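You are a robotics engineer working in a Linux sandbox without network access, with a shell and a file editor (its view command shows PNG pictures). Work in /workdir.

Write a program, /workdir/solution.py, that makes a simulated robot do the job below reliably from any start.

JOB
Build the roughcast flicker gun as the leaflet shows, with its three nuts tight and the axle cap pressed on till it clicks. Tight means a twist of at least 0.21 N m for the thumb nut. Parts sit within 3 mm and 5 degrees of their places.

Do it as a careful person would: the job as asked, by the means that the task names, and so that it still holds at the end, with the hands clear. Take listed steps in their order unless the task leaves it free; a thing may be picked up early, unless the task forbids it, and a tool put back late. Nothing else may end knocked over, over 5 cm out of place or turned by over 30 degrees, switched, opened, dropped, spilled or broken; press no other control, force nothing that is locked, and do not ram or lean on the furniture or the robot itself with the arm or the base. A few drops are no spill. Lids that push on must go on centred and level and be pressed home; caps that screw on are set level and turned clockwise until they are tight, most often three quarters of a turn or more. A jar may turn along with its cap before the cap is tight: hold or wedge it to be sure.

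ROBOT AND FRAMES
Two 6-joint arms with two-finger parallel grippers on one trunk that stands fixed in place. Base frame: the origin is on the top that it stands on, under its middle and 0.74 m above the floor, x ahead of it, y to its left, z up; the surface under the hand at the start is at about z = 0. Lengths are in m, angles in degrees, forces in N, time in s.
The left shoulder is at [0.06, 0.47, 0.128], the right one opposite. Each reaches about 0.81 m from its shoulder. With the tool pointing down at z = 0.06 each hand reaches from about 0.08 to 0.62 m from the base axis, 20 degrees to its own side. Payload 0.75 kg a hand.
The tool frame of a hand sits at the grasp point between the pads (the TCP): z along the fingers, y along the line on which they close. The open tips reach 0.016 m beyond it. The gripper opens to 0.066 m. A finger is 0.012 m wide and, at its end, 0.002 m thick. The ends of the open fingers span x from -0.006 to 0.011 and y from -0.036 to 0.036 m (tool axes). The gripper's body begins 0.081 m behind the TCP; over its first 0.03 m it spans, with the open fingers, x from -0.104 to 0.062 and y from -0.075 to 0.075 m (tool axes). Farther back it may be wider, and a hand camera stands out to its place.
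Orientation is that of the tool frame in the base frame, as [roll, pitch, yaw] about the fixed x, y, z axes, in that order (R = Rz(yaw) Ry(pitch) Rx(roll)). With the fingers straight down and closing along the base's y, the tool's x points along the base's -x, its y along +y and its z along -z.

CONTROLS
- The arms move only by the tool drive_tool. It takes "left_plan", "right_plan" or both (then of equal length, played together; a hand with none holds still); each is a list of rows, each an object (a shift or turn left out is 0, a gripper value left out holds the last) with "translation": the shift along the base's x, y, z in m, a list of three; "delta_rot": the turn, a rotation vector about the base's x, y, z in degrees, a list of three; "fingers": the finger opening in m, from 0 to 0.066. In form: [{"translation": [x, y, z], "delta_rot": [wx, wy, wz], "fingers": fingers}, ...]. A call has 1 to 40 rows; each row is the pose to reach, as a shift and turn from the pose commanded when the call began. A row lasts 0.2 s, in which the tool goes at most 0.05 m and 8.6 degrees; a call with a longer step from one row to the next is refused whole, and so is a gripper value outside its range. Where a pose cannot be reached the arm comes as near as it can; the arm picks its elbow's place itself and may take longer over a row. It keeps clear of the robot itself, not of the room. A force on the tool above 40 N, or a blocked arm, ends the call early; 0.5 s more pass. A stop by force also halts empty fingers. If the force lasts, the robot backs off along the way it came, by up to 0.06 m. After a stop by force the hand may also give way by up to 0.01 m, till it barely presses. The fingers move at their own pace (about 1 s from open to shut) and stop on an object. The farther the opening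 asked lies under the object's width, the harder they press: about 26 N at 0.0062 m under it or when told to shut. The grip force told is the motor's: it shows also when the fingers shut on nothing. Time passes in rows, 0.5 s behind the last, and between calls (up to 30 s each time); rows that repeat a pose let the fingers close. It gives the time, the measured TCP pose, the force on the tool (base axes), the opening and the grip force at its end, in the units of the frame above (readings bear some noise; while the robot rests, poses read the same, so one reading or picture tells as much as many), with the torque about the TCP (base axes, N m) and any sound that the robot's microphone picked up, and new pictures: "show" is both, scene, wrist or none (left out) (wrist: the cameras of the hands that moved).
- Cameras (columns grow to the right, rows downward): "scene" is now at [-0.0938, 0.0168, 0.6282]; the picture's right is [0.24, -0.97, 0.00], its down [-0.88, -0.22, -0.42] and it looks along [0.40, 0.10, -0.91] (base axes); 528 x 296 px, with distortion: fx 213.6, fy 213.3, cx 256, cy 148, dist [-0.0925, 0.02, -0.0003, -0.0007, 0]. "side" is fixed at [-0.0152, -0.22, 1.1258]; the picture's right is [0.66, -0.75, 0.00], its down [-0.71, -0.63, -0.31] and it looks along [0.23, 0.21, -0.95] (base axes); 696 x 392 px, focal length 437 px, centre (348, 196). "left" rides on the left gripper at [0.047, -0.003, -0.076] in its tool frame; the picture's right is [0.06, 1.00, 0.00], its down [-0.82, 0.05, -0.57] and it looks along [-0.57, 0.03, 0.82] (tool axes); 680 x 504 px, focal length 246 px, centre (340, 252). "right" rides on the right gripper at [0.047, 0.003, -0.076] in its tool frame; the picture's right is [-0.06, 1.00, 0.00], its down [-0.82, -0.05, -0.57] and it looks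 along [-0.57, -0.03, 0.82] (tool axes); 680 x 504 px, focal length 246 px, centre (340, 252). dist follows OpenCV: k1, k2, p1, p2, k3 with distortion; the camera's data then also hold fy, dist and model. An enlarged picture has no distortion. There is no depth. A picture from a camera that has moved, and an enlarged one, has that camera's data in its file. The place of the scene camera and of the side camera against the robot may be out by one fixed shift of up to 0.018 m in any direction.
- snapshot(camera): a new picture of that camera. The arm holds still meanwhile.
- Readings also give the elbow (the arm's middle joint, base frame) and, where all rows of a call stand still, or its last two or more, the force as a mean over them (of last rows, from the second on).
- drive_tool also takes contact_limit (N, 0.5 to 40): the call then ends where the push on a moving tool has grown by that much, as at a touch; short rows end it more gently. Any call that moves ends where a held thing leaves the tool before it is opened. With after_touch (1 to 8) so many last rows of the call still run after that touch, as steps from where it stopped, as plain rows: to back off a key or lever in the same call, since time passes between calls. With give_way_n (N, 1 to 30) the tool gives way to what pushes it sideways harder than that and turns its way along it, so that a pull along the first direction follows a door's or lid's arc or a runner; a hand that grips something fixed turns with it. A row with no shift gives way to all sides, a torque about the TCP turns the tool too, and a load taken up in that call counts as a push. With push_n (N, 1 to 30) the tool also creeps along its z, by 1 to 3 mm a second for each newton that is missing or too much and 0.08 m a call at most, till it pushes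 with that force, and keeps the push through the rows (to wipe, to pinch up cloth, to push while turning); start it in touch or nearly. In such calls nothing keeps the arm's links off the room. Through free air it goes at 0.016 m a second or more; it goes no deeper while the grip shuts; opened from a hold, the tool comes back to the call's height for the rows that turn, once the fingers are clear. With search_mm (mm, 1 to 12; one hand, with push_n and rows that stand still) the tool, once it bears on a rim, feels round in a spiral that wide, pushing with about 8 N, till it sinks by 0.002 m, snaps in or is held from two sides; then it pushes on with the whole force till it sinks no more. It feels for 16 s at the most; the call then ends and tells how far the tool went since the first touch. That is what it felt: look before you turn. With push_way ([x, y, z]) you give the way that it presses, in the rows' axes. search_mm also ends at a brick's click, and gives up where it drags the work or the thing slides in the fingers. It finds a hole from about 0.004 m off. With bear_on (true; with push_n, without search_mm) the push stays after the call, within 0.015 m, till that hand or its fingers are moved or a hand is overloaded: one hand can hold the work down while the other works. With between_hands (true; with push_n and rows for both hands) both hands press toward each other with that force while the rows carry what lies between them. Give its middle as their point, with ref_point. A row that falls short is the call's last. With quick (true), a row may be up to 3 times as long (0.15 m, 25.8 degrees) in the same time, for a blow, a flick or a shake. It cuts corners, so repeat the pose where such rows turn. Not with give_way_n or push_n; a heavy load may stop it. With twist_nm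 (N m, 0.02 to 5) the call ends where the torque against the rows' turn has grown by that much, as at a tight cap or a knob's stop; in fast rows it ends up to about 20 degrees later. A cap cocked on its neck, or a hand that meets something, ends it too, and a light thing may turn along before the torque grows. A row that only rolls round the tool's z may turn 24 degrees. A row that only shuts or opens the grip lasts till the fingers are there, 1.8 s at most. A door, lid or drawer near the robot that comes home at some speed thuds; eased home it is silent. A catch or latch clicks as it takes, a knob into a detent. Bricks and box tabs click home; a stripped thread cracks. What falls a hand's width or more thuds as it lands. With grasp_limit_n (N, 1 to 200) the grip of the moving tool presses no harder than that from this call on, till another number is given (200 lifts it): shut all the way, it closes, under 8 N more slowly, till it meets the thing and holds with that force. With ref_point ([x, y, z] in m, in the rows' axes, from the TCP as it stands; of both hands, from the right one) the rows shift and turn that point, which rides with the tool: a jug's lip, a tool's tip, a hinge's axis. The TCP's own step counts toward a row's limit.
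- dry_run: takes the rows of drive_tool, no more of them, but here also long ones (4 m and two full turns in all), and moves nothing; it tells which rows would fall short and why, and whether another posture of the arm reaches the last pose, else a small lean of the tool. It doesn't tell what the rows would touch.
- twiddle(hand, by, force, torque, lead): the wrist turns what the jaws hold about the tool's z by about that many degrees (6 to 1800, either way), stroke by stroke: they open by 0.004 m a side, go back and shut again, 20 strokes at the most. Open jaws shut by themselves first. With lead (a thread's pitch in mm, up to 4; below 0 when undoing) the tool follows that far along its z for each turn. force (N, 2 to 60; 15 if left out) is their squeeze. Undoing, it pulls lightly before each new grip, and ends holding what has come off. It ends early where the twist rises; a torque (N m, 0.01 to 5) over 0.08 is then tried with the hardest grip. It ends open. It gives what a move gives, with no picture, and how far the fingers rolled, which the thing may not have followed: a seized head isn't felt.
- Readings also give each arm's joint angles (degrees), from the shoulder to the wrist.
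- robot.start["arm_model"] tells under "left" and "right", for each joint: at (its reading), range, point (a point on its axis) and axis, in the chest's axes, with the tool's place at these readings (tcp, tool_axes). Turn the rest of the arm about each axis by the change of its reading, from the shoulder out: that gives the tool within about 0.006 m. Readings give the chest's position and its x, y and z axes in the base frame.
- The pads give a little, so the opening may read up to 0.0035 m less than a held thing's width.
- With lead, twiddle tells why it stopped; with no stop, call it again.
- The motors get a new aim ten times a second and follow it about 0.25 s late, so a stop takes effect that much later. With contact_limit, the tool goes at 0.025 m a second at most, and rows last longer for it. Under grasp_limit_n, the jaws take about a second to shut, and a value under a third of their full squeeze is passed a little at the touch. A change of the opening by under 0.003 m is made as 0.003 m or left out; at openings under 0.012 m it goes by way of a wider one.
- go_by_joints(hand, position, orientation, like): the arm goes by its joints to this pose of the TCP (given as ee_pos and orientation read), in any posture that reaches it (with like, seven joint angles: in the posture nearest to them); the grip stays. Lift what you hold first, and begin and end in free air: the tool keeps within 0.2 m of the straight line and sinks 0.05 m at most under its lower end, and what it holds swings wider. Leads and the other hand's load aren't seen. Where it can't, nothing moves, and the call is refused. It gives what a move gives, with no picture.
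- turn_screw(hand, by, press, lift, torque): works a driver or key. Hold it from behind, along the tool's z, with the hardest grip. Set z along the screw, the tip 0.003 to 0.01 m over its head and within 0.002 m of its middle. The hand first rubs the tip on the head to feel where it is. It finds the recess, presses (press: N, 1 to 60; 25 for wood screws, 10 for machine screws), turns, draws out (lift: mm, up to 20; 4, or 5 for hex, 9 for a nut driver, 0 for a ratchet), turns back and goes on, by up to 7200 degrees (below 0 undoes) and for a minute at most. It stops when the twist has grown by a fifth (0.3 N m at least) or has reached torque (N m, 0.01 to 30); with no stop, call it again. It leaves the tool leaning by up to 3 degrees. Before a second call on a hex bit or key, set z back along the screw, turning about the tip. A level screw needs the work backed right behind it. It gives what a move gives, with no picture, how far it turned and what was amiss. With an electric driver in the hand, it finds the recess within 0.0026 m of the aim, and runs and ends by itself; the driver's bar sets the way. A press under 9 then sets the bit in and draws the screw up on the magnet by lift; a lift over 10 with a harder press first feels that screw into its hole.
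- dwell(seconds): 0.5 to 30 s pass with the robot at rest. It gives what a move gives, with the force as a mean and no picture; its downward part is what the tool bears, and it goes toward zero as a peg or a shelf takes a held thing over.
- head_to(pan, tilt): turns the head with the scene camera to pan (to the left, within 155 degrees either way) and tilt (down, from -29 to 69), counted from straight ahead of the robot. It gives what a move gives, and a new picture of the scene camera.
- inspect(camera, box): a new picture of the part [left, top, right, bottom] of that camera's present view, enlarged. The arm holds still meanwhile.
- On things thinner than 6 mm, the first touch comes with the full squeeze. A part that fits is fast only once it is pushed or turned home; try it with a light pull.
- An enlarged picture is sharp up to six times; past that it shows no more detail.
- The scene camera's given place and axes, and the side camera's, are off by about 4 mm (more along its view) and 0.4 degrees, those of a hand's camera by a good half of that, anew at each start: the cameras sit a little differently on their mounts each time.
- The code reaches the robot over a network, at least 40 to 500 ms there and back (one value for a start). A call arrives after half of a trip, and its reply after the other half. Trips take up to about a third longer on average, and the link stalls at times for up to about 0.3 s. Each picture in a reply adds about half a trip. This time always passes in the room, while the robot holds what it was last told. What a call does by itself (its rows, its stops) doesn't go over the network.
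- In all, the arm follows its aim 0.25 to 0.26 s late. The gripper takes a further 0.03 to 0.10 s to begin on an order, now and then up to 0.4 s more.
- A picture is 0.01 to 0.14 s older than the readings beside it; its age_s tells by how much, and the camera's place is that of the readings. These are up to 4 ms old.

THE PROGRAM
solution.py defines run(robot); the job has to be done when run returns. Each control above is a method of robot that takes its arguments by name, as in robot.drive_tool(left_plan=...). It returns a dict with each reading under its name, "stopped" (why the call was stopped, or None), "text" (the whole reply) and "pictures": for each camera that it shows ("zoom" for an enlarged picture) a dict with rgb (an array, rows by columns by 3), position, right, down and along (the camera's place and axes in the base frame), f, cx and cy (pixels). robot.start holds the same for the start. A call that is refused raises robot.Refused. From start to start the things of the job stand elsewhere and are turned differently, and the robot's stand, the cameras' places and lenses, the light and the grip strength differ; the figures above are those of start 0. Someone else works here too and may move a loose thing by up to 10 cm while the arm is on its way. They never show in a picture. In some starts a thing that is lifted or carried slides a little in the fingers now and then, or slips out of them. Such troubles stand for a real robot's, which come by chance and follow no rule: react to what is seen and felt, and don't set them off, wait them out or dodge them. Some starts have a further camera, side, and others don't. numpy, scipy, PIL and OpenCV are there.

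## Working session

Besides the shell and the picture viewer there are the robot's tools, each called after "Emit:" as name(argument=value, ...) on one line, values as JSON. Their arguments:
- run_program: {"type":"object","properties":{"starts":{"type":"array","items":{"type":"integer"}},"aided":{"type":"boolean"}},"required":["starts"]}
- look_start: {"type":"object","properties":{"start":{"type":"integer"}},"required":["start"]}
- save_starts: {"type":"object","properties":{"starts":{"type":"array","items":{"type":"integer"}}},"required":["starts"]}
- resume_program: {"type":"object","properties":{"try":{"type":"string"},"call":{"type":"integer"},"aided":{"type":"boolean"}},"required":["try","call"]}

Start 0 reads:
time_s: 0.0
left_ee_pos: [0.3901, 0.336, 0.2687]
left_orientation: [179.6, -1.0, 179.9]
left_contact_force: [-0.6, 0.7, 0.7]
left_ft_torque: [0.03, -0.02, 0.02]
left_width: 0.066
left_finger_force: 0.0
left_joint angles: [22.1, 0.7, 0.0, 81.5, 0.0, 99.0, 21.9]
left_elbow: [0.1191, 0.446, 0.4271]
right_ee_pos: [0.346, -0.0603, 0.2179]
right_orientation: [-178.9, -0.8, -179.4]
right_contact_force: [0.0, 0.5, 0.0]
right_ft_torque: [0.0, 0.02, 0.02]
right_width: 0.066
right_finger_force: 0.0
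right_joint angles: [55.1, 32.9, 0.0, 43.6, 0.1, 104.9, 54.4]
right_elbow: [0.1818, -0.295, 0.348]
chest position: [0.0, -0.0, 0.1279]
chest axes: [[1.0, -0.0002, 0.0], [0.0002, 1.0, 0.0], [0.0, 0.0, 1.0]]
head pan, tilt: [14.2, 65.3]
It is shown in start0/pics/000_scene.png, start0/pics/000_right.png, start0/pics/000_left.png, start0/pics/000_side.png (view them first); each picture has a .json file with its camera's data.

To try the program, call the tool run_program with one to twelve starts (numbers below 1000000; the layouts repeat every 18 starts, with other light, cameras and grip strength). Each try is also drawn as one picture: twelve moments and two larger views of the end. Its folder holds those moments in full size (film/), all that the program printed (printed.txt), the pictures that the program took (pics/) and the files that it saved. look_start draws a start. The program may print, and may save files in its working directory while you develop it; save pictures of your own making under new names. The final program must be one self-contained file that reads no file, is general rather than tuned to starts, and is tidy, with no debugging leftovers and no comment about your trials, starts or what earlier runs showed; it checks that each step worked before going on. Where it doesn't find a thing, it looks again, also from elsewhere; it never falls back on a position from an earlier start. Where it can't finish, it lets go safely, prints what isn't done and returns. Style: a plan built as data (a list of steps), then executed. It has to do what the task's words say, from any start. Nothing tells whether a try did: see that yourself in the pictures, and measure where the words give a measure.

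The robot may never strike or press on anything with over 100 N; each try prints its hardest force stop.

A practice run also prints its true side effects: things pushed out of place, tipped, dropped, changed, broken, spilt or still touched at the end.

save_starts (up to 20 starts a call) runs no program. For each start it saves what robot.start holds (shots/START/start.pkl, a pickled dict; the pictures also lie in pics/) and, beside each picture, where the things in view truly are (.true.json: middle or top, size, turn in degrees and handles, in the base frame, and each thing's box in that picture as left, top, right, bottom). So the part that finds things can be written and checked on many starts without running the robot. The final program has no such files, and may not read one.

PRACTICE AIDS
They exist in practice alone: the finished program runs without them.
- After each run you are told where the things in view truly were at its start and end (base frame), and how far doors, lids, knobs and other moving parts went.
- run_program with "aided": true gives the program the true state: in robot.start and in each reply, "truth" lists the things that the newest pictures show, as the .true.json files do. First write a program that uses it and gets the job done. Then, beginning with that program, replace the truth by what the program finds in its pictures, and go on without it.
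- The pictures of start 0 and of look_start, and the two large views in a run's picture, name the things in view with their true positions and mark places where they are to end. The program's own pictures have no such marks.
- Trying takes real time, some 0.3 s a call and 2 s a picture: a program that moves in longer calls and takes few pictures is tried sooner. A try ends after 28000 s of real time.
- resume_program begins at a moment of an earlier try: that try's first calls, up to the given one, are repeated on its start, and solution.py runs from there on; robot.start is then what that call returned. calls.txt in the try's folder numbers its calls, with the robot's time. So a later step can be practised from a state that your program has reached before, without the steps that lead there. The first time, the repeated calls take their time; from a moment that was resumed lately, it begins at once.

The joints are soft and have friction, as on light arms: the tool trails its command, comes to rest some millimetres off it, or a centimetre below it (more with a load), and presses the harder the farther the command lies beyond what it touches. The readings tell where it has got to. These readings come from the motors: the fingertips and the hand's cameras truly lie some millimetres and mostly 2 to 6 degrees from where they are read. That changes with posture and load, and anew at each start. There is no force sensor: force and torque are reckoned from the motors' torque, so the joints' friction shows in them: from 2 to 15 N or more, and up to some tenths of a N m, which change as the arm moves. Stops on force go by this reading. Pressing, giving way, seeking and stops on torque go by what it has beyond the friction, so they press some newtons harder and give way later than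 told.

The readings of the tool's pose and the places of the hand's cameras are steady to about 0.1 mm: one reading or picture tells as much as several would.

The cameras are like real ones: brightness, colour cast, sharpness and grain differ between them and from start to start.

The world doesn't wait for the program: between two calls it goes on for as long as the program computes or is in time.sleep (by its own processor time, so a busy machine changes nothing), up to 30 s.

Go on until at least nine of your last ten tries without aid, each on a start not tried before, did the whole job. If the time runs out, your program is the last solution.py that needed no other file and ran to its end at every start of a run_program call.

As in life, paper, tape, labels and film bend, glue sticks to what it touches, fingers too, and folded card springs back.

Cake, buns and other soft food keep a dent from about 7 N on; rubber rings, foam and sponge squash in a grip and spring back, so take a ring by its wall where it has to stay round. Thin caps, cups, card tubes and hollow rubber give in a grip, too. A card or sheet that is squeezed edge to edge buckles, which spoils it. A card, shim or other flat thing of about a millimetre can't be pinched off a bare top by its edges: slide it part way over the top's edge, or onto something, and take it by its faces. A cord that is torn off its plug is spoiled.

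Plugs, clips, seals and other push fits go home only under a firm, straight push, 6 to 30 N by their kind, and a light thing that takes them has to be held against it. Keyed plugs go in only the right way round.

```bash
cd /workdir; ls -laR . | head -60; nproc; free -g; python3 -c "import cv2, scipy, numpy; print(cv2.__version__, scipy.__version__, numpy.__version__)"; python3 --version
```

```text
.:
total 16
drwxr-xr-x  4 agent agent 4096 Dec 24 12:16 .
drwxr-xr-x 22 root  root  4096 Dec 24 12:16 ..
drwxr-xr-x  2 agent agent 4096 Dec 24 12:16 pics
drwxr-xr-x  3 agent agent 4096 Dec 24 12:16 start0

./pics:
total 8
drwxr-xr-x 2 agent agent 4096 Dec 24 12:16 .
drwxr-xr-x 4 agent agent 4096 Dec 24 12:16 ..

./start0:
total 12
drwxr-xr-x 3 agent agent 4096 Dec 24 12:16 .
drwxr-xr-x 4 agent agent 4096 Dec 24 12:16 ..
drwxr-xr-x 2 agent agent 4096 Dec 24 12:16 pics

./start0/pics:
total 1564
drwxr-xr-x 2 agent agent   4096 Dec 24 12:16 .
drwxr-xr-x 3 agent agent   4096 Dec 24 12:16 ..
-rw-r--r-- 1 agent agent    198 Jan  1  1970 000_left.json
-rw-r--r-- 1 agent agent 448973 Jan  1  1970 000_left.png
-rw-r--r-- 1 agent agent    201 Jan  1  1970 000_right.json
-rw-r--r-- 1 agent agent 469421 Jan  1  1970 000_right.png
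-rw-r--r-- 1 agent agent    277 Jan  1  1970 000_scene.json
-rw-r--r-- 1 agent agent 228693 Jan  1  1970 000_scene.png
-rw-r--r-- 1 agent agent    198 Jan  1  1970 000_side.json
-rw-r--r-- 1 agent agent 422178 Jan  1  1970 000_side.png
2
               total        used        free      shared  buff/cache   available
Mem:               3           0           3           0           0           3
Swap:              0           0           0
4.12.0 1.16.1 2.3.5
Python 3.13.15
```

View /workdir/start0/pics/000_scene.png

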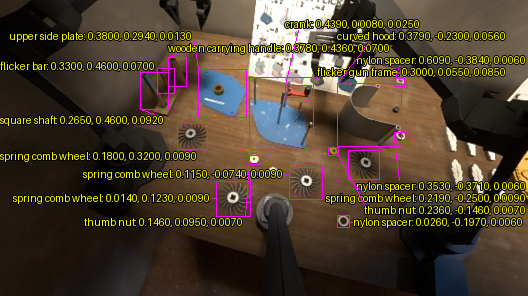

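View /workdir/start0/pics/000_right.png

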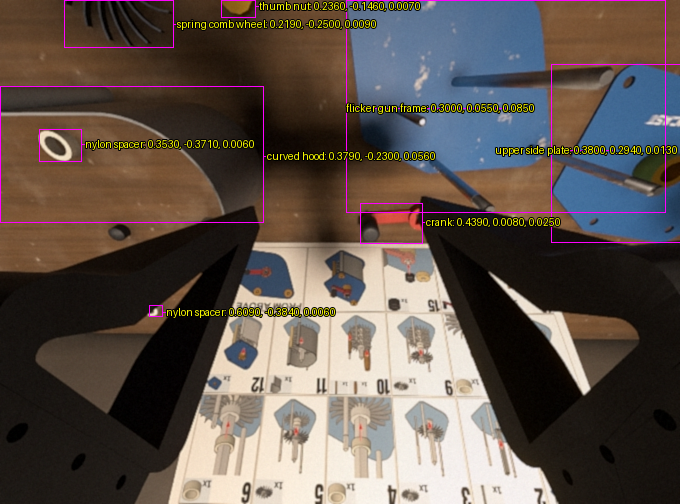

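View /workdir/start0/pics/000_left.png

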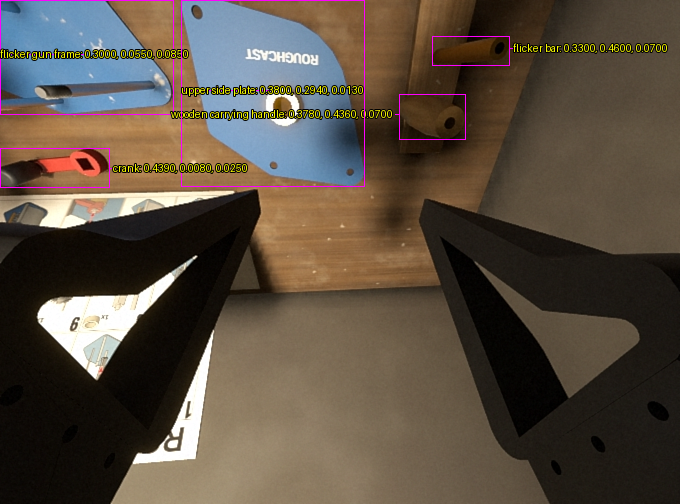

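View /workdir/start0/pics/000_side.png

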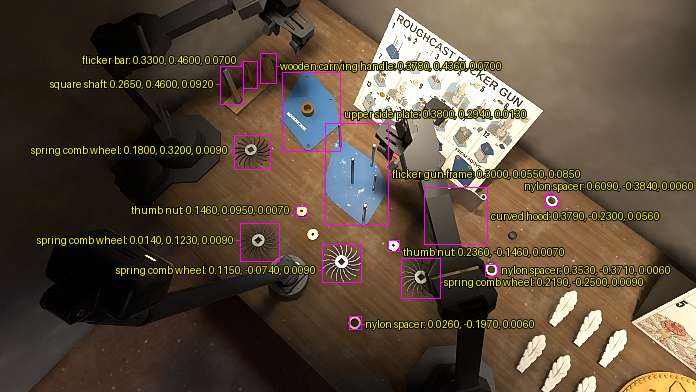

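Emit:
save_starts(starts=[0,1,2,3,4,5,6,7,8,9,10,11,12,13,14,15,16,17])

```text
shots/0: start.pkl, pics/000_scene.true.json, pics/000_right.true.json, pics/000_left.true.json, pics/000_side.true.json
shots/1: start.pkl, pics/000_scene.true.json, pics/000_right.true.json, pics/000_left.true.json, pics/000_side.true.json
shots/2: start.pkl, pics/000_scene.true.json, pics/000_right.true.json, pics/000_left.true.json, pics/000_side.true.json
shots/3: start.pkl, pics/000_scene.true.json, pics/000_right.true.json, pics/000_left.true.json, pics/000_side.true.json
shots/4: start.pkl, pics/000_scene.true.json, pics/000_right.true.json, pics/000_left.true.json, pics/000_side.true.json
shots/5: start.pkl, pics/000_scene.true.json, pics/000_right.true.json, pics/000_left.true.json, pics/000_side.true.json
shots/6: start.pkl, pics/000_scene.true.json, pics/000_right.true.json, pics/000_left.true.json, pics/000_side.true.json
shots/7: start.pkl, pics/000_scene.true.json, pics/000_right.true.json, pics/000_left.true.json, pics/000_side.true.json
shots/8: start.pkl, pics/000_scene.true.json, pics/000_right.true.json, pics/000_left.true.json, pics/000_side.true.json
shots/9: start.pkl, pics/000_scene.true.json, pics/000_right.true.json, pics/000_left.true.json, pics/000_side.true.json
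shots/10: start.pkl, pics/000_scene.true.json, pics/000_right.true.json, pics/000_left.true.json, pics/000_side.true.json
shots/11: start.pkl, pics/000_scene.true.json, pics/000_right.true.json, pics/000_left.true.json, pics/000_side.true.json
shots/12: start.pkl, pics/000_scene.true.json, pics/000_right.true.json, pics/000_left.true.json, pics/000_side.true.json
shots/13: start.pkl, pics/000_scene.true.json, pics/000_right.true.json, pics/000_left.true.json, pics/000_side.true.json
shots/14: start.pkl, pics/000_scene.true.json, pics/000_right.true.json, pics/000_left.true.json, pics/000_side.true.json
shots/15: start.pkl, pics/000_scene.true.json, pics/000_right.true.json, pics/000_left.true.json, pics/000_side.true.json
shots/16: start.pkl, pics/000_scene.true.json, pics/000_right.true.json, pics/000_left.true.json, pics/000_side.true.json
shots/17: start.pkl, pics/000_scene.true.json, pics/000_right.true.json, pics/000_left.true.json, pics/000_side.true.json
```

```bash
cd /workdir; cat start0/pics/*.json; echo; ls -R shots | head -40
```

```text
{"position": [0.3443, 0.3331, 0.3453], "right": [-0.0576, 0.9983, 0.0086], "down": [0.8262, 0.0428, 0.5617], "along": [0.5604, 0.0395, -0.8273], "f": 245.8, "cx": 340.0, "cy": 252.0, "age_s": 0.104}{"position": [0.3001, -0.0566, 0.2942], "right": [0.0486, 0.9986, -0.0202], "down": [0.8248, -0.0287, 0.5647], "along": [0.5634, -0.0441, -0.8251], "f": 245.8, "cx": 340.0, "cy": 252.0, "age_s": 0.102}{"position": [-0.0938, 0.0168, 0.6282], "right": [0.2445, -0.9696, 0.0], "down": [-0.8811, -0.2222, -0.4174], "along": [0.4047, 0.1021, -0.9087], "f": 213.6, "cx": 256.0, "cy": 148.0, "fy": 213.3, "dist": [-0.0925, 0.02, -0.0003, -0.0007, 0], "model": "radial", "age_s": 0.106}{"position": [-0.0152, -0.22, 1.1258], "right": [0.6618,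 -0.7497, 0.0], "down": [-0.7127, -0.6291, -0.3102], "along": [0.2326, 0.2053, -0.9507], "f": 436.7, "cx": 348.0, "cy": 196.0, "age_s": 0.104}
shots:
0
1
10
11
12
13
14
15
16
17
2
3
4
5
6
7
8
9

shots/0:
pics
start.pkl

shots/0/pics:
000_left.json
000_left.png
000_left.true.json
000_right.json
000_right.png
000_right.true.json
000_scene.json
000_scene.png
000_scene.true.json
000_side.json
000_side.png
000_side.true.json

shots/1:
pics
```

```bash
cd /workdir; python3 - <<'E'
import pickle,json
s=pickle.load(open('shots/0/start.pkl','rb'))
for k,v in s.items():
    if k=='pictures':
        for c,p in v.items(): print(c,{a:(b if a!='rgb' else b.shape) for a,b in p.items()})
    else: print(k,':',v)
print(open('shots/0/pics/000_side.true.json').read())
E
```

```text
stopped : None
text : time_s: 0.0
left_ee_pos: [0.3901, 0.336, 0.2687]
left_orientation: [179.6, -1.0, 179.9]
left_contact_force: [-0.6, 0.7, 0.7]
left_ft_torque: [0.03, -0.02, 0.02]
left_width: 0.066
left_finger_force: 0.0
left_joint angles: [22.1, 0.7, 0.0, 81.5, 0.0, 99.0, 21.9]
left_elbow: [0.1191, 0.446, 0.4271]
right_ee_pos: [0.346, -0.0603, 0.2179]
right_orientation: [-178.9, -0.8, -179.4]
right_contact_force: [0.0, 0.5, 0.0]
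right_ft_torque: [0.0, 0.02, 0.02]
right_width: 0.066
right_finger_force: 0.0
right_joint angles: [55.1, 32.9, 0.0, 43.6, 0.1, 104.9, 54.4]
right_elbow: [0.1818, -0.295, 0.348]
chest position: [0.0, -0.0, 0.1279]
chest axes: [[1.0, -0.0002, 0.0], [0.0002, 1.0, 0.0], [0.0, 0.0, 1.0]]
head pan, tilt: [14.2, 65.3]
time_s : 0.0
left_ee_pos : [0.3901, 0.336, 0.2687]
left_orientation : [179.6, -1.0, 179.9]
left_contact_force : [-0.6, 0.7, 0.7]
left_ft_torque : [0.03, -0.02, 0.02]
left_width : 0.066
left_finger_force : 0.0
left_joint angles : [22.1, 0.7, 0.0, 81.5, 0.0, 99.0, 21.9]
left_elbow : [0.1191, 0.446, 0.4271]
right_ee_pos : [0.346, -0.0603, 0.2179]
right_orientation : [-178.9, -0.8, -179.4]
right_contact_force : [0.0, 0.5, 0.0]
right_ft_torque : [0.0, 0.02, 0.02]
right_width : 0.066
right_finger_force : 0.0
right_joint angles : [55.1, 32.9, 0.0, 43.6, 0.1, 104.9, 54.4]
right_elbow : [0.1818, -0.295, 0.348]
chest position : [0.0, -0.0, 0.1279]
chest axes : [[1.0, -0.0002, 0.0], [0.0002, 1.0, 0.0], [0.0, 0.0, 1.0]]
head pan, tilt : [14.2, 65.3]
scene {'position': array([-0.0938,  0.0168,  0.6282]), 'right': array([ 0.2445, -0.9696,  0.    ]), 'down': array([-0.8811, -0.2222, -0.4174]), 'along': array([ 0.4047,  0.1021, -0.9087]), 'f': 213.6, 'cx': 256.0, 'cy': 148.0, 'fy': 213.3, 'dist': array([-0.0925,  0.02  , -0.0003, -0.0007,  0.    ]), 'model': 'radial', 'age_s': 0.106, 'rgb': (296, 528, 3)}
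right {'position': array([ 0.3001, -0.0566,  0.2942]), 'right': array([ 0.0486,  0.9986, -0.0202]), 'down': array([ 0.8248, -0.0287,  0.5647]), 'along': array([ 0.5634, -0.0441, -0.8251]), 'f': 245.8, 'cx': 340.0, 'cy': 252.0, 'age_s': 0.102, 'rgb': (504, 680, 3)}
left {'position': array([0.3443, 0.3331, 0.3453]), 'right': array([-0.0576,  0.9983,  0.0086]), 'down': array([0.8262, 0.0428, 0.5617]), 'along': array([ 0.5604,  0.0395, -0.8273]), 'f': 245.8, 'cx': 340.0, 'cy': 252.0, 'age_s': 0.104, 'rgb': (504, 680, 3)}
side {'position': array([-0.0152, -0.22  ,  1.1258]), 'right': array([ 0.6618, -0.7497,  0.    ]), 'down': array([-0.7127, -0.6291, -0.3102]), 'along': array([ 0.2326,  0.2053, -0.9507]), 'f': 436.7, 'cx': 348.0, 'cy': 196.0, 'age_s': 0.104, 'rgb': (392, 696, 3)}
arm_model : {'left': {'at': [22.1, 0.68, 0.0, 81.48, 0.01, 99.0, 21.94], 'range': [[-175.0, 175.0], [-104.0, 70.0], [0.0, 0.0], [2.0, 178.0], [-175.0, 175.0], [-105.0, 126.0], [-175.0, 175.0]], 'point': [[0.06, 0.47, -0.048], [0.06, 0.47, 0.0], [0.06, 0.47, 0.0], [0.1185, 0.4463, 0.2993], [0.302, 0.3717, 0.3266], [0.3938, 0.3345, 0.3403], [0.3919, 0.3352, 0.2356]], 'axis': [[0.0, 0.0, -1.0], [0.3762, 0.9265, 0.0], [0.0, 0.0, 0.0], [0.3762, 0.9265, 0.0], [-0.9179, 0.3727, -0.1365], [0.3762, 0.9265, -0.0001], [0.0186, -0.0074, 0.9998]], 'slides': [False, False, False, False, False, False, False], 'tcp': [0.3902, 0.3359, 0.1406], 'tool_axes': [[-0.9998, 0.0019, 0.0178], [0.0021, 1.0, 0.0074], [-0.0178, 0.0074, -0.9998]]}, 'right': {'at': [55.08, 32.89, 0.0, 43.61, 0.08, 104.93, 54.45], 'range': [[-175.0, 175.0], [-104.0, 70.0], [0.0, 0.0], [2.0, 178.0], [-175.0, 175.0], [-105.0, 126.0], [-175.0, 175.0]], 'point': [[0.06, -0.47, -0.048], [0.06, -0.47, 0.0], [0.06, -0.47, 0.0], [0.1819, -0.2954, 0.2196],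 [0.2932, -0.1359, 0.2663], [0.3488, -0.0562, 0.2896], [0.3472, -0.0583, 0.1849]], 'axis': [[0.0, 0.0, 1.0], [-0.82, 0.5724, 0.0], [0.0, 0.0, 0.0], [-0.82, 0.5724, 0.0], [0.5566, 0.7973, 0.2334], [-0.8202, 0.5721, 0.0013], [-0.0153, -0.0197, -0.9997]], 'slides': [False, False, False, False, False, False, False], 'tcp': [0.3459, -0.0601, 0.0899], 'tool_axes': [[-0.9998, -0.0105, 0.0147], [-0.0108, 0.9998, -0.0195], [-0.0145, -0.0197, -0.9997]]}}
{"time_s": 0.0, "things": [{"name": "flicker gun frame", "centre": [0.3, 0.055, 0.085], "size": [0.199, 0.182, 0.169], "yaw": -80.0, "tilt": 0, "foot_top_z": [0.0, 0.169], "box": [325, 123, 388, 225]}, {"name": "square shaft", "centre": [0.265, 0.46, 0.092], "size": [0.026, 0.026, 0.156], "yaw": -90.0, "tilt": 0, "foot_top_z": [0.014, 0.17], "box": [220, 66, 243, 104]}, {"name": "spring comb wheel", "centre": [0.014, 0.123, 0.009], "size": [0.1, 0.1, 0.018], "yaw": -3.0, "tilt": 0, "foot_top_z": [0.0, 0.018], "box": [240, 223, 279, 261]}, {"name": "nylon spacer", "centre": [0.026, -0.197, 0.006], "size": [0.03, 0.03, 0.012], "yaw": 177.0, "tilt": 0, "foot_top_z": [0.0, 0.012], "box": [349, 316, 361, 329]}, {"name": "spring comb wheel", "centre": [0.18, 0.32, 0.009], "size": [0.1, 0.1, 0.018], "yaw": -14.0, "tilt": 0, "foot_top_z": [0.0, 0.018], "box": [234, 135, 270, 169]}, {"name": "nylon spacer", "centre": [0.353, -0.371, 0.006], "size": [0.03, 0.03, 0.012], "yaw": 126.0, "tilt": 0, "foot_top_z": [0.0, 0.012], "box": [485, 264, 497, 276]}, {"name": "spring comb wheel", "centre": [0.115, -0.074, 0.009], "size": [0.1, 0.1, 0.018], "yaw": 174.0, "tilt": 0, "foot_top_z": [0.0, 0.018], "box": [322, 244, 361, 282]}, {"name": "nylon spacer", "centre": [0.609, -0.384, 0.006], "size": [0.03, 0.03, 0.012], "yaw": 81.0, "tilt": 0, "foot_top_z":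 [0.0, 0.012], "box": [544, 195, 558, 207]}, {"name": "spring comb wheel", "centre": [0.219, -0.25, 0.009], "size": [0.1, 0.1, 0.018], "yaw": -98.0, "tilt": 0, "foot_top_z": [0.0, 0.018], "box": [401, 258, 440, 298]}, {"name": "flicker bar", "centre": [0.33, 0.46, 0.07], "size": [0.014, 0.014, 0.111], "yaw": -90.0, "tilt": 0, "foot_top_z": [0.014, 0.125], "box": [243, 61, 257, 88]}, {"name": "wooden carrying handle", "centre": [0.378, 0.436, 0.07], "size": [0.031, 0.031, 0.113], "yaw": 104.0, "tilt": 0, "foot_top_z": [0.014, 0.127], "box": [260, 53, 276, 83]}, {"name": "curved hood", "centre": [0.379, -0.23, 0.056], "size": [0.155, 0.159, 0.113], "yaw": -90.0, "tilt": 0, "foot_top_z": [0.0, 0.113], "box": [424, 187, 487, 244]}, {"name": "upper side plate", "centre": [0.38, 0.294, 0.013], "size": [0.199, 0.182, 0.026], "yaw": -94.0, "tilt": 0, "foot_top_z": [0.0, 0.026], "box": [282, 72, 340, 151]}, {"name": "crank", "centre": [0.439, 0.008, 0.025], "size": [0.091, 0.029, 0.05], "yaw": -86.0, "tilt": 0, "foot_top_z": [0.0, 0.05]}, {"name": "thumb nut", "centre": [0.146, 0.095, 0.007], "size": [0.028, 0.028, 0.014], "yaw": 65.0, "tilt": 0, "foot_top_z": [0.0, 0.014], "box": [296, 206, 307, 217]}, {"name": "thumb nut", "centre": [0.236, -0.146, 0.007], "size": [0.028, 0.028, 0.014], "yaw": -145.0, "tilt": 0, "foot_top_z": [0.0, 0.014], "box": [388, 240, 399, 251]}]}
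```

```bash
cd /workdir; python3 - <<'E'
from PIL import Image
ims=[Image.open(f'shots/{i}/pics/000_side.png') for i in range(18)]
for j in range(3):
    W=Image.new('RGB',(696*2,392*3))
    for i in range(6): W.paste(ims[j*6+i],((i%2)*696,(i//2)*392))
    W.save(f'/tmp/side{j}.png')
E
```

```text
(no output)
```

View /tmp/side0.png

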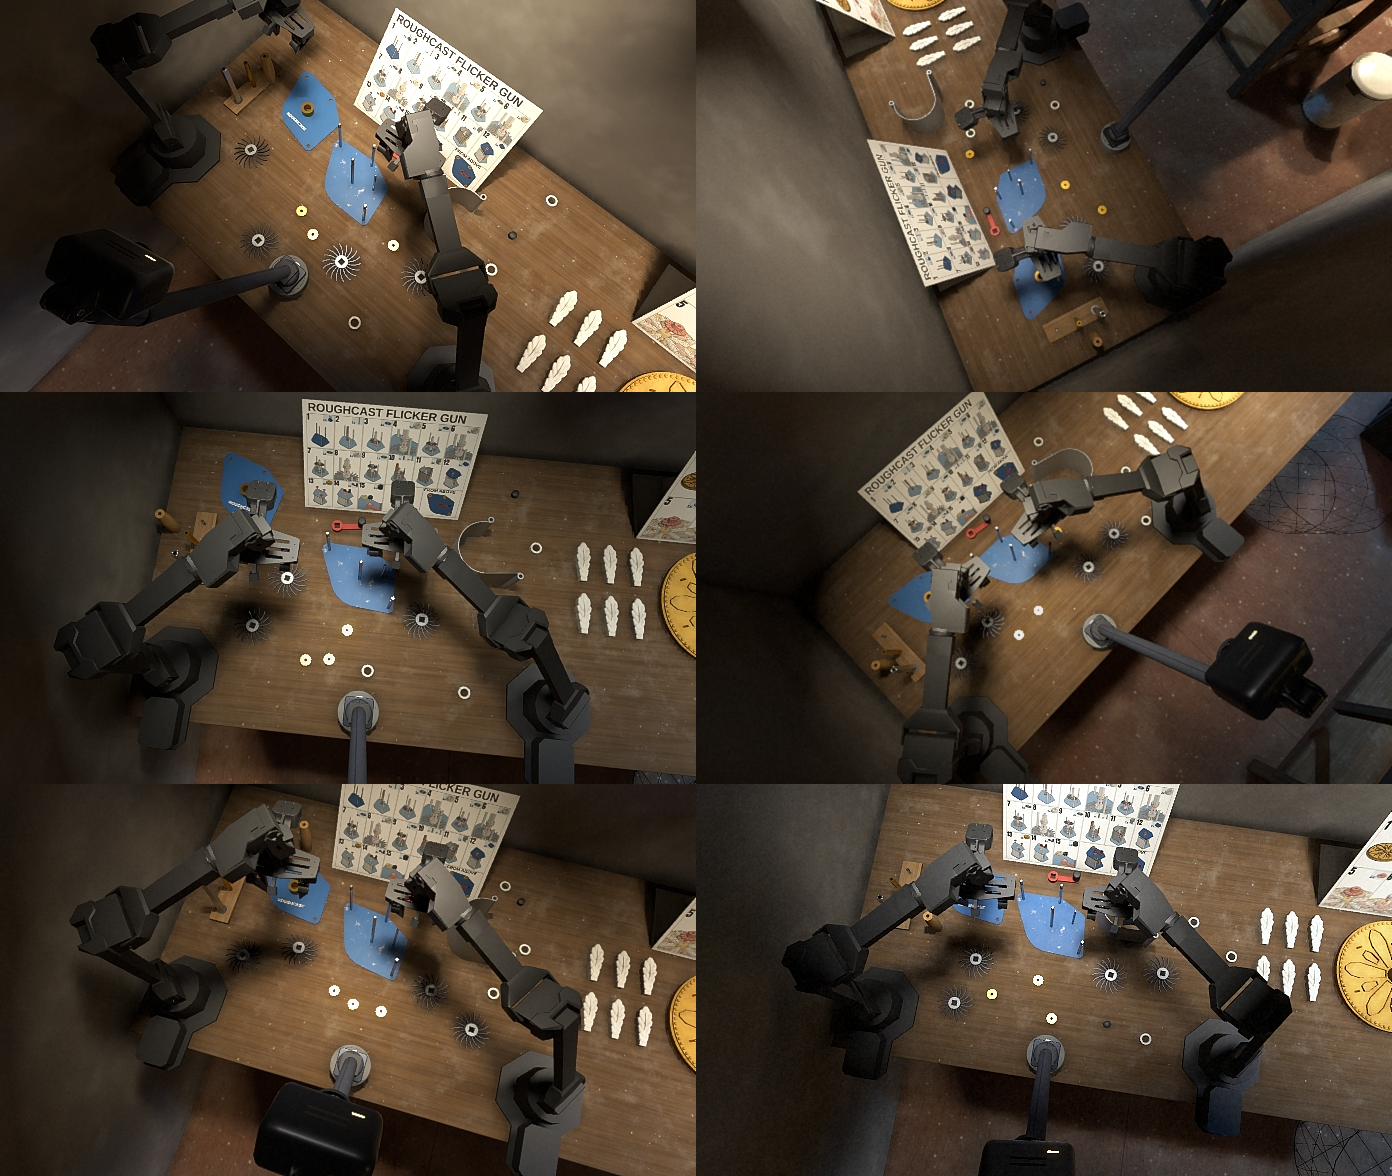

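```bash
cd /workdir; python3 - <<'E'
import json,glob,pickle
for i in range(18):
    T={}
    for c in ['side','scene','left','right']:
        for t in json.load(open(f'shots/{i}/pics/000_{c}.true.json'))['things']:
            T[(t['name'],tuple(t['centre']))]=t
    s=pickle.load(open(f'shots/{i}/start.pkl','rb'))
    print('---',i, s['left_ee_pos'], s['right_ee_pos'], s['head pan, tilt'], s['pictures']['side']['position'])
    print('; '.join(f"{k[0].split()[-1]} {k[1][0]:.3f},{k[1][1]:.3f} y{t['yaw']:.0f}" for k,t in sorted(T.items())))
E
```

```text
--- 0 [0.3901, 0.336, 0.2687] [0.346, -0.0603, 0.2179] [14.2, 65.3] [-0.0152 -0.22    1.1258]
crank 0.439,0.008 y-86; hood 0.379,-0.230 y-90; bar 0.330,0.460 y-90; frame 0.300,0.055 y-80; spacer 0.026,-0.197 y177; spacer 0.353,-0.371 y126; spacer 0.609,-0.384 y81; wheel 0.014,0.123 y-3; wheel 0.115,-0.074 y174; wheel 0.180,0.320 y-14; wheel 0.219,-0.250 y-98; shaft 0.265,0.460 y-90; nut 0.146,0.095 y65; nut 0.236,-0.146 y-145; plate 0.380,0.294 y-94; handle 0.378,0.436 y104
--- 1 [0.3898, 0.2544, 0.2198] [0.3319, -0.1152, 0.2192] [6.1, 58.8] [0.4178 0.3166 1.1726]
crank 0.489,0.078 y-93; hood 0.544,-0.375 y-94; bar 0.380,0.460 y-90; frame 0.363,0.040 y-88; spacer 0.124,-0.203 y155; spacer 0.390,-0.335 y-120; spacer 0.429,-0.234 y82; wheel 0.185,-0.096 y-103; wheel 0.246,0.350 y165; wheel 0.257,-0.243 y72; wheel 0.258,0.217 y-96; shaft 0.315,0.460 y-90; nut 0.151,0.197 y-74; nut 0.221,0.070 y148; plate 0.423,0.304 y-90; handle 0.356,0.526 y104
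--- 2 [0.2763, 0.2222, 0.321] [0.3484, -0.0425, 0.2185] [0.9, 56.5] [0.0541 0.0391 1.1662]
crank 0.481,0.072 y-83; hood 0.423,-0.281 y-84; bar 0.380,0.460 y-90; frame 0.342,0.035 y-88; spacer 0.072,-0.260 y67; spacer 0.101,-0.015 y160; spacer 0.470,-0.435 y-68; wheel 0.184,0.290 y-104; wheel 0.244,-0.142 y-93; wheel 0.268,-0.323 y-88; wheel 0.318,0.218 y-99; shaft 0.315,0.460 y-90; nut 0.112,0.144 y163; nut 0.120,0.085 y92; plate 0.558,0.365 y-105; handle 0.427,0.540 y-144
--- 3 [0.2955, 0.195, 0.2672] [0.2827, -0.0506, 0.2555] [0.2, 55.9] [0.0811 0.1588 1.1185]
crank 0.492,0.026 y-98; hood 0.398,-0.268 y76; bar 0.380,0.460 y-90; frame 0.342,0.025 y-85; spacer 0.131,-0.364 y-49; spacer 0.292,-0.444 y-7; spacer 0.569,-0.319 y-82; wheel 0.157,-0.123 y-13; wheel 0.174,-0.258 y95; wheel 0.226,0.354 y-82; wheel 0.258,0.214 y-94; shaft 0.315,0.460 y-90; nut 0.163,0.176 y97; nut 0.173,0.082 y-8; plate 0.439,0.291 y-90; handle 0.373,0.503 y-58
--- 4 [0.2787, 0.2194, 0.3224] [0.3447, -0.0649, 0.218] [-2.3, 51.3] [-0.0679 -0.0233  1.0818]
crank 0.485,-0.055 y-95; hood 0.425,-0.237 y-86; bar 0.380,0.460 y-90; frame 0.343,0.041 y-93; spacer 0.285,-0.311 y-5; spacer 0.429,-0.371 y31; spacer 0.603,-0.286 y-96; wheel 0.172,-0.273 y86; wheel 0.204,0.359 y-31; wheel 0.245,-0.151 y-87; wheel 0.265,0.220 y-90; shaft 0.315,0.460 y-90; nut 0.155,0.037 y-144; nut 0.176,0.094 y1; plate 0.439,0.291 y-90; handle 0.573,0.292 y170
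--- 5 [0.3025, 0.1842, 0.2904] [0.3362, -0.1022, 0.2191] [6.7, 56.9] [0.0173 0.0025 1.1456]
crank 0.498,0.023 y-88; hood 0.412,-0.161 y-89; bar 0.380,0.460 y-90; frame 0.357,0.043 y-85; spacer 0.080,-0.261 y-97; spacer 0.342,-0.471 y-41; spacer 0.424,-0.358 y70; wheel 0.097,0.266 y-1; wheel 0.226,0.229 y-88; wheel 0.238,-0.145 y-99; wheel 0.264,-0.286 y-91; shaft 0.315,0.460 y-90; nut 0.137,0.169 y-35; nut 0.194,0.050 y-61; plate 0.428,0.277 y-90; handle 0.301,0.353 y-158
--- 6 [0.2998, 0.188, 0.2612] [0.3487, -0.0458, 0.2181] [6.4, 58.0] [0.0624 0.1545 1.159 ]
crank 0.496,0.000 y-85; hood 0.357,-0.211 y179; bar 0.380,0.460 y-90; frame 0.335,0.044 y-82; spacer 0.156,-0.222 y-100; spacer 0.181,-0.328 y-60; spacer 0.397,-0.383 y-135; wheel 0.086,-0.111 y-4; wheel 0.213,0.225 y-89; wheel 0.217,0.382 y-160; wheel 0.589,-0.324 y98; shaft 0.315,0.460 y-90; nut 0.077,0.022 y4; nut 0.190,0.082 y126; plate 0.439,0.290 y-90; handle 0.259,0.511 y159
--- 7 [0.3699, 0.3773, 0.3086] [0.3945, -0.4691, 0.2022] [3.0, 62.7] [ 0.0047 -0.0366  1.1467]
crank 0.438,0.010 y-93; hood 0.365,-0.222 y-91; bar 0.330,0.460 y-90; frame 0.277,0.042 y-93; spacer 0.091,-0.140 y-39; spacer 0.277,-0.383 y128; spacer 0.378,-0.488 y69; wheel 0.176,-0.273 y169; wheel 0.191,0.351 y-171; wheel 0.209,0.224 y-86; wheel 0.215,-0.140 y-90; shaft 0.265,0.460 y-90; nut 0.011,-0.110 y110; nut 0.109,-0.026 y151; plate 0.383,0.278 y-92; handle 0.193,0.442 y-49
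--- 8 [0.3143, 0.2769, 0.3124] [0.2863, -0.0193, 0.2178] [4.9, 61.2] [-0.2899  0.2957  1.4564]
crank 0.498,0.060 y-92; hood 0.432,-0.204 y-88; bar 0.380,0.460 y-90; frame 0.360,0.033 y-93; spacer 0.103,-0.358 y162; spacer 0.208,-0.239 y-77; spacer 0.303,-0.295 y-91; wheel 0.080,0.317 y-158; wheel 0.094,-0.245 y-168; wheel 0.228,0.222 y-77; wheel 0.273,-0.141 y-86; shaft 0.315,0.460 y-90; nut 0.082,-0.115 y-46; nut 0.122,0.060 y115; plate 0.429,0.289 y-88; handle 0.304,0.551 y-102
--- 9 [0.2679, 0.3592, 0.3016] [0.3948, -0.4695, 0.2023] [10.4, 58.0] [0.4318 0.0396 1.1776]
crank 0.489,0.045 y-83; hood 0.429,-0.130 y-90; bar 0.380,0.560 y-90; frame 0.345,0.144 y-85; spacer 0.172,-0.121 y-101; spacer 0.433,-0.265 y-2; spacer 0.605,-0.253 y57; wheel 0.149,0.064 y-94; wheel 0.164,-0.289 y73; wheel 0.258,0.332 y-92; wheel 0.258,0.465 y-93; shaft 0.315,0.560 y-90; nut 0.117,0.261 y-132; nut 0.262,-0.080 y-136; plate 0.431,0.408 y-90; handle 0.285,0.635 y-37
--- 10 [0.307, 0.2854, 0.3296] [0.348, -0.0461, 0.2183] [2.1, 53.9] [-0.0786  0.3734  1.407 ]
crank 0.457,0.196 y-21; hood 0.431,-0.210 y-88; bar 0.380,0.460 y-90; frame 0.311,0.033 y-86; spacer 0.108,-0.222 y8; spacer 0.149,-0.106 y123; spacer 0.353,-0.478 y-54; wheel 0.183,0.358 y103; wheel 0.226,0.223 y-95; wheel 0.243,-0.338 y-165; wheel 0.266,-0.161 y-90; shaft 0.315,0.460 y-90; nut 0.150,0.107 y-137; nut 0.177,-0.021 y141; plate 0.607,0.360 y-180; handle 0.382,0.519 y67
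--- 11 [0.3894, 0.4205, 0.263] [0.2867, 0.0033, 0.2181] [15.5, 58.8] [0.5033 0.1923 1.5667]
crank 0.490,0.150 y-94; hood 0.489,-0.287 y-33; bar 0.380,0.560 y-90; frame 0.317,0.138 y-86; spacer 0.186,-0.321 y161; spacer 0.245,-0.260 y-143; spacer 0.440,-0.059 y77; wheel 0.128,0.020 y97; wheel 0.245,-0.152 y-52; wheel 0.256,0.314 y-89; wheel 0.263,0.443 y-84; shaft 0.315,0.560 y-90; nut 0.060,0.313 y87; nut 0.178,0.207 y-103; plate 0.428,0.384 y-91; handle 0.322,0.646 y-37
--- 12 [0.2799, 0.3504, 0.3344] [0.3948, -0.4697, 0.2019] [15.6, 57.2] [ 0.0652 -0.1884  1.1216]
crank 0.473,0.092 y-80; hood 0.420,-0.105 y-84; bar 0.380,0.560 y-90; frame 0.319,0.144 y-97; spacer 0.215,-0.280 y101; spacer 0.290,-0.251 y-108; spacer 0.463,-0.229 y-23; wheel 0.191,-0.181 y-108; wheel 0.248,0.457 y-90; wheel 0.249,-0.047 y-86; wheel 0.265,0.320 y-90; shaft 0.315,0.560 y-90; nut 0.122,0.089 y20; nut 0.148,-0.037 y73; plate 0.426,0.374 y-93; handle 0.236,0.559 y120
--- 13 [0.3273, 0.2615, 0.2905] [0.3488, -0.0374, 0.2176] [-3.1, 58.6] [ 0.542  -0.7516  0.7122]
crank 0.584,0.277 y142; hood 0.429,-0.206 y-87; bar 0.380,0.460 y-90; frame 0.372,0.039 y-83; spacer 0.283,-0.450 y89; spacer 0.395,-0.448 y103; spacer 0.425,-0.336 y-157; wheel 0.143,-0.313 y176; wheel 0.144,0.310 y93; wheel 0.254,-0.165 y-97; wheel 0.265,0.220 y-90; shaft 0.315,0.460 y-90; nut 0.141,0.011 y33; nut 0.229,0.036 y-89; plate 0.424,0.296 y-92; handle 0.471,0.542 y-2
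--- 14 [0.2994, 0.1891, 0.2658] [0.334, -0.1104, 0.2192] [4.9, 59.1] [-0.1692  0.1526  1.1199]
crank 0.491,0.049 y-89; hood 0.423,-0.195 y-87; bar 0.380,0.460 y-90; frame 0.354,0.034 y-92; spacer 0.335,-0.336 y-168; spacer 0.413,-0.371 y134; spacer 0.485,-0.468 y-172; wheel 0.137,0.195 y96; wheel 0.142,-0.293 y130; wheel 0.265,-0.139 y-93; wheel 0.272,0.214 y-83; shaft 0.315,0.460 y-90; nut 0.189,-0.050 y-9; nut 0.284,0.331 y108; plate 0.439,0.291 y-90; handle 0.478,0.449 y80
--- 15 [0.3236, 0.1401, 0.2199] [0.3385, -0.0941, 0.2185] [2.3, 55.6] [-0.0912 -0.3166  1.4495]
crank 0.485,-0.007 y-90; hood 0.426,-0.259 y-97; bar 0.380,0.460 y-90; frame 0.341,0.043 y-84; spacer 0.098,-0.275 y105; spacer 0.148,-0.144 y126; spacer 0.470,-0.399 y-111; wheel 0.065,0.315 y92; wheel 0.254,-0.140 y-82; wheel 0.262,0.242 y-91; wheel 0.316,-0.457 y-5; shaft 0.315,0.460 y-90; nut 0.166,0.218 y22; nut 0.192,0.085 y-107; plate 0.423,0.281 y-91; handle 0.563,0.360 y-178
--- 16 [0.3231, 0.1428, 0.2196] [0.3249, -0.1347, 0.2197] [0.6, 61.6] [0.5495 0.1004 1.1523]
crank 0.468,-0.057 y-101; hood 0.563,-0.359 y87; bar 0.380,0.460 y-90; frame 0.337,0.031 y-91; spacer 0.233,-0.111 y-21; spacer 0.300,-0.174 y-85; spacer 0.433,-0.274 y94; wheel 0.101,0.137 y18; wheel 0.119,-0.147 y9; wheel 0.257,0.290 y82; wheel 0.288,-0.315 y128; shaft 0.315,0.460 y-90; nut 0.161,-0.010 y43; nut 0.356,-0.137 y117; plate 0.439,0.290 y-90; handle 0.531,0.483 y34
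--- 17 [0.3093, 0.1715, 0.2467] [0.2653, -0.1098, 0.2198] [0.2, 56.2] [0.3484 0.1265 1.247 ]
crank 0.478,0.076 y-98; hood 0.538,-0.419 y-106; bar 0.380,0.460 y-90; frame 0.340,0.039 y-93; spacer 0.168,-0.381 y103; spacer 0.191,-0.186 y-14; spacer 0.398,-0.151 y125; wheel 0.215,0.454 y-163; wheel 0.262,0.257 y-91; wheel 0.265,-0.270 y-90; wheel 0.292,-0.138 y-98; shaft 0.315,0.460 y-90; nut 0.111,0.025 y-159; nut 0.142,0.187 y-18; plate 0.433,0.284 y-92; handle 0.341,0.534 y-57
```

```bash
cd /workdir; cat > solution.py <<'E'
import numpy as np, pickle
from PIL import Image
def run(robot):
    print(robot.start.get('truth'))
    print([m for m in dir(robot) if not m.startswith('_')])
    rows=[{"translation":[-0.003*i,-0.02*i,0.003*i]} for i in range(1,21)]
    lrows=[{"translation":[0,0.01*i,0.0]} for i in range(1,21)]
    r=robot.drive_tool(right_plan=rows,left_plan=lrows,show='both')
    print(r['text'])
    print(r.keys())
    r=robot.inspect(camera='side',box=[295,0,495,135])
    print(r['text'], {k:v for k,v in r['pictures']['zoom'].items() if k!='rgb'}, r['pictures']['zoom']['rgb'].shape)
    for y in (10,50,90):
        for x in (298,360,422):
            r=robot.inspect(camera='side',box=[x,y,x+72,y+45])
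            print(r['pictures']['zoom']['rgb'].shape)
    r=robot.head_to(pan=0,tilt=42)
    print(r['text'])
    r=robot.inspect(camera='scene',box=[190,80,330,190])
    print(r['text'], {k:v for k,v in r['pictures']['zoom'].items() if k!='rgb'}, r['pictures']['zoom']['rgb'].shape)
E
```

```text
(no output)
```

Emit:
run_program(starts=[2], aided=true)

```text
start 2: the program ran to its end; ended at 9 s after 13 calls; force stops 0; side effects: none; picture: runs/002_start2/film.png
truly, at the start (base frame, m): flicker gun frame middle [0.342, 0.035, 0.085], turned -88.0 degrees; square shaft middle [0.315, 0.46, 0.092], turned -90.0 degrees; spring comb wheel middle [0.318, 0.218, 0.009], turned -99.0 degrees; nylon spacer middle [0.101, -0.015, 0.006], turned 160.0 degrees; spring comb wheel middle [0.184, 0.29, 0.009], turned -104.0 degrees; nylon spacer middle [0.072, -0.26, 0.006], turned 67.0 degrees; spring comb wheel middle [0.244, -0.142, 0.009], turned -93.0 degrees; nylon spacer middle [0.47, -0.435, 0.006], turned -68.0 degrees; spring comb wheel middle [0.268, -0.323, 0.009], turned -88.0 degrees; flicker bar middle [0.38, 0.46, 0.07], turned -90.0 degrees; wooden carrying handle middle [0.427, 0.54, 0.056], turned -144.0 degrees; curved hood middle [0.423, -0.281, 0.056], turned -84.0 degrees; upper side plate middle [0.558, 0.365, 0.013], turned -105.0 degrees; crank middle [0.481, 0.072, 0.025], turned -83.0 degrees; thumb nut middle [0.112, 0.144, 0.007], turned 163.0 degrees; thumb nut middle [0.12, 0.085, 0.007], turned 92.0 degrees
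truly, at the end (base frame, m): flicker gun frame middle [0.342, 0.035, 0.085], turned -88.0 degrees; square shaft middle [0.315, 0.46, 0.092], turned -90.0 degrees; spring comb wheel middle [0.318, 0.218, 0.009], turned -99.0 degrees; nylon spacer middle [0.101, -0.015, 0.006], turned 160.0 degrees; spring comb wheel middle [0.184, 0.29, 0.009], turned -104.0 degrees; nylon spacer middle [0.072, -0.26, 0.006], turned 67.0 degrees; spring comb wheel middle [0.244, -0.142, 0.009], turned -93.0 degrees; nylon spacer middle [0.47, -0.435, 0.006], turned -68.0 degrees; spring comb wheel middle [0.268, -0.323, 0.009], turned -88.0 degrees; flicker bar middle [0.38, 0.46, 0.07], turned -90.0 degrees; wooden carrying handle middle [0.427, 0.54, 0.056], turned -144.0 degrees; curved hood middle [0.423, -0.281, 0.056], turned -84.0 degrees; upper side plate middle [0.558, 0.365, 0.013], turned -105.0 degrees; crank middle [0.481, 0.072, 0.025], turned -83.0 degrees; thumb nut middle [0.112, 0.144, 0.007], turned 163.0 degrees; thumb nut middle [0.12, 0.085, 0.007], turned 92.0 degrees
[-179.9, -0.7, -179.5]
right_contact_force: [3.7, 0.6, 2.7]
right_ft_torque: [-0.01, -0.11, -0.06]
right_width: 0.0661
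right_finger_force: 0.0
right_joint angles: [7.0, -22.6, 0.0, 101.4, 0.0, 102.0, 6.5]
right_elbow: [-0.0002, -0.477, 0.4281]
left joints allow a turn about the tool's z of: [180.0, -160.0]
right joints allow a turn about the tool's z of: [170.0, -180.0]
chest position: [0.0001, -0.0002, 0.1278]
chest axes: [[1.0, 0.0, 0.0], [0.0, 1.0, 0.0], [0.0, 0.0, 1.0]]
head pan, tilt: [0.9, 56.5]
dict_keys(['stopped', 'text', 'time_s', 'left_ee_pos', 'left_orientation', 'left_contact_force', 'left_ft_torque', 'left_width', 'left_finger_force', 'left_joint angles', 'left_elbow', 'right_ee_pos', 'right_orientation', 'right_contact_force', 'right_ft_torque', 'right_width', 'right_finger_force', 'right_joint angles', 'right_elbow', "left joints allow a turn about the tool's z of", "right joints allow a turn about the tool's z of", 'chest position', 'chest axes', 'head pan, tilt', 'truth', 'pictures'])
2.90 times; it has an f, cx and cy of its own {'position': array([0.0541, 0.0391, 1.1662]), 'right': array([ 0.0993, -0.9951,  0.    ]), 'down': array([-0.9706, -0.0969, -0.2205]), 'along': array([ 0.2194,  0.0219, -0.9754]), 'f': 1310.1, 'cx': 211.5, 'cy': 569.1, 'age_s': 0.105} (392, 696, 3)
(392, 696, 3)
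(392, 696, 3)
(392, 696, 3)
(392, 696, 3)
(392, 696, 3)
(392, 696, 3)
(392, 696, 3)
(392, 696, 3)
(392, 696, 3)
time_s: 8.6
left_ee_pos: [0.2778, 0.4215, 0.3238]
left_orientation: [179.8, -0.8, 179.7]
left_contact_force: [2.7, -1.2, 2.1]
left_ft_torque: [0.03, -0.05, 0.07]
left_width: 0.0661
left_finger_force: 0.1
left_joint angles: [12.6, -22.2, 0.0, 93.8, 0.0, 109.4, 12.2]
left_elbow: [0.003, 0.4829, 0.4279]
right_ee_pos: [0.2891, -0.4417, 0.2863]
right_orientation: [-180.0, -0.8, -179.5]
right_contact_force: [3.3, 1.6, 2.0]
right_ft_torque: [0.0, -0.07, -0.08]
right_width: 0.0661
right_finger_force: 0.1
right_joint angles: [7.0, -22.7, 0.0, 101.5, 0.1, 102.0, 6.4]
right_elbow: [-0.0002, -0.477, 0.4281]
chest position: [0.0001, -0.0002, 0.1278]
chest axes: [[1.0, 0.0, 0.0], [0.0, 1.0, 0.0], [0.0, 0.0, 1.0]]
head pan, tilt: [0.0, 42.0]
2.64 times; it has an f, cx and cy of its own {'position': array([-6.210e-02,  1.000e-04,  6.624e-01]), 'right': array([ 8.e-04, -1.e+00,  0.e+00]), 'down': array([-6.694e-01, -5.000e-04, -7.429e-01]), 'along': array([ 7.429e-01,  6.000e-04, -6.694e-01]), 'f': 603.1, 'cx': 252.8, 'cy': 183.3, 'age_s': 0.103} (296, 528, 3)
```

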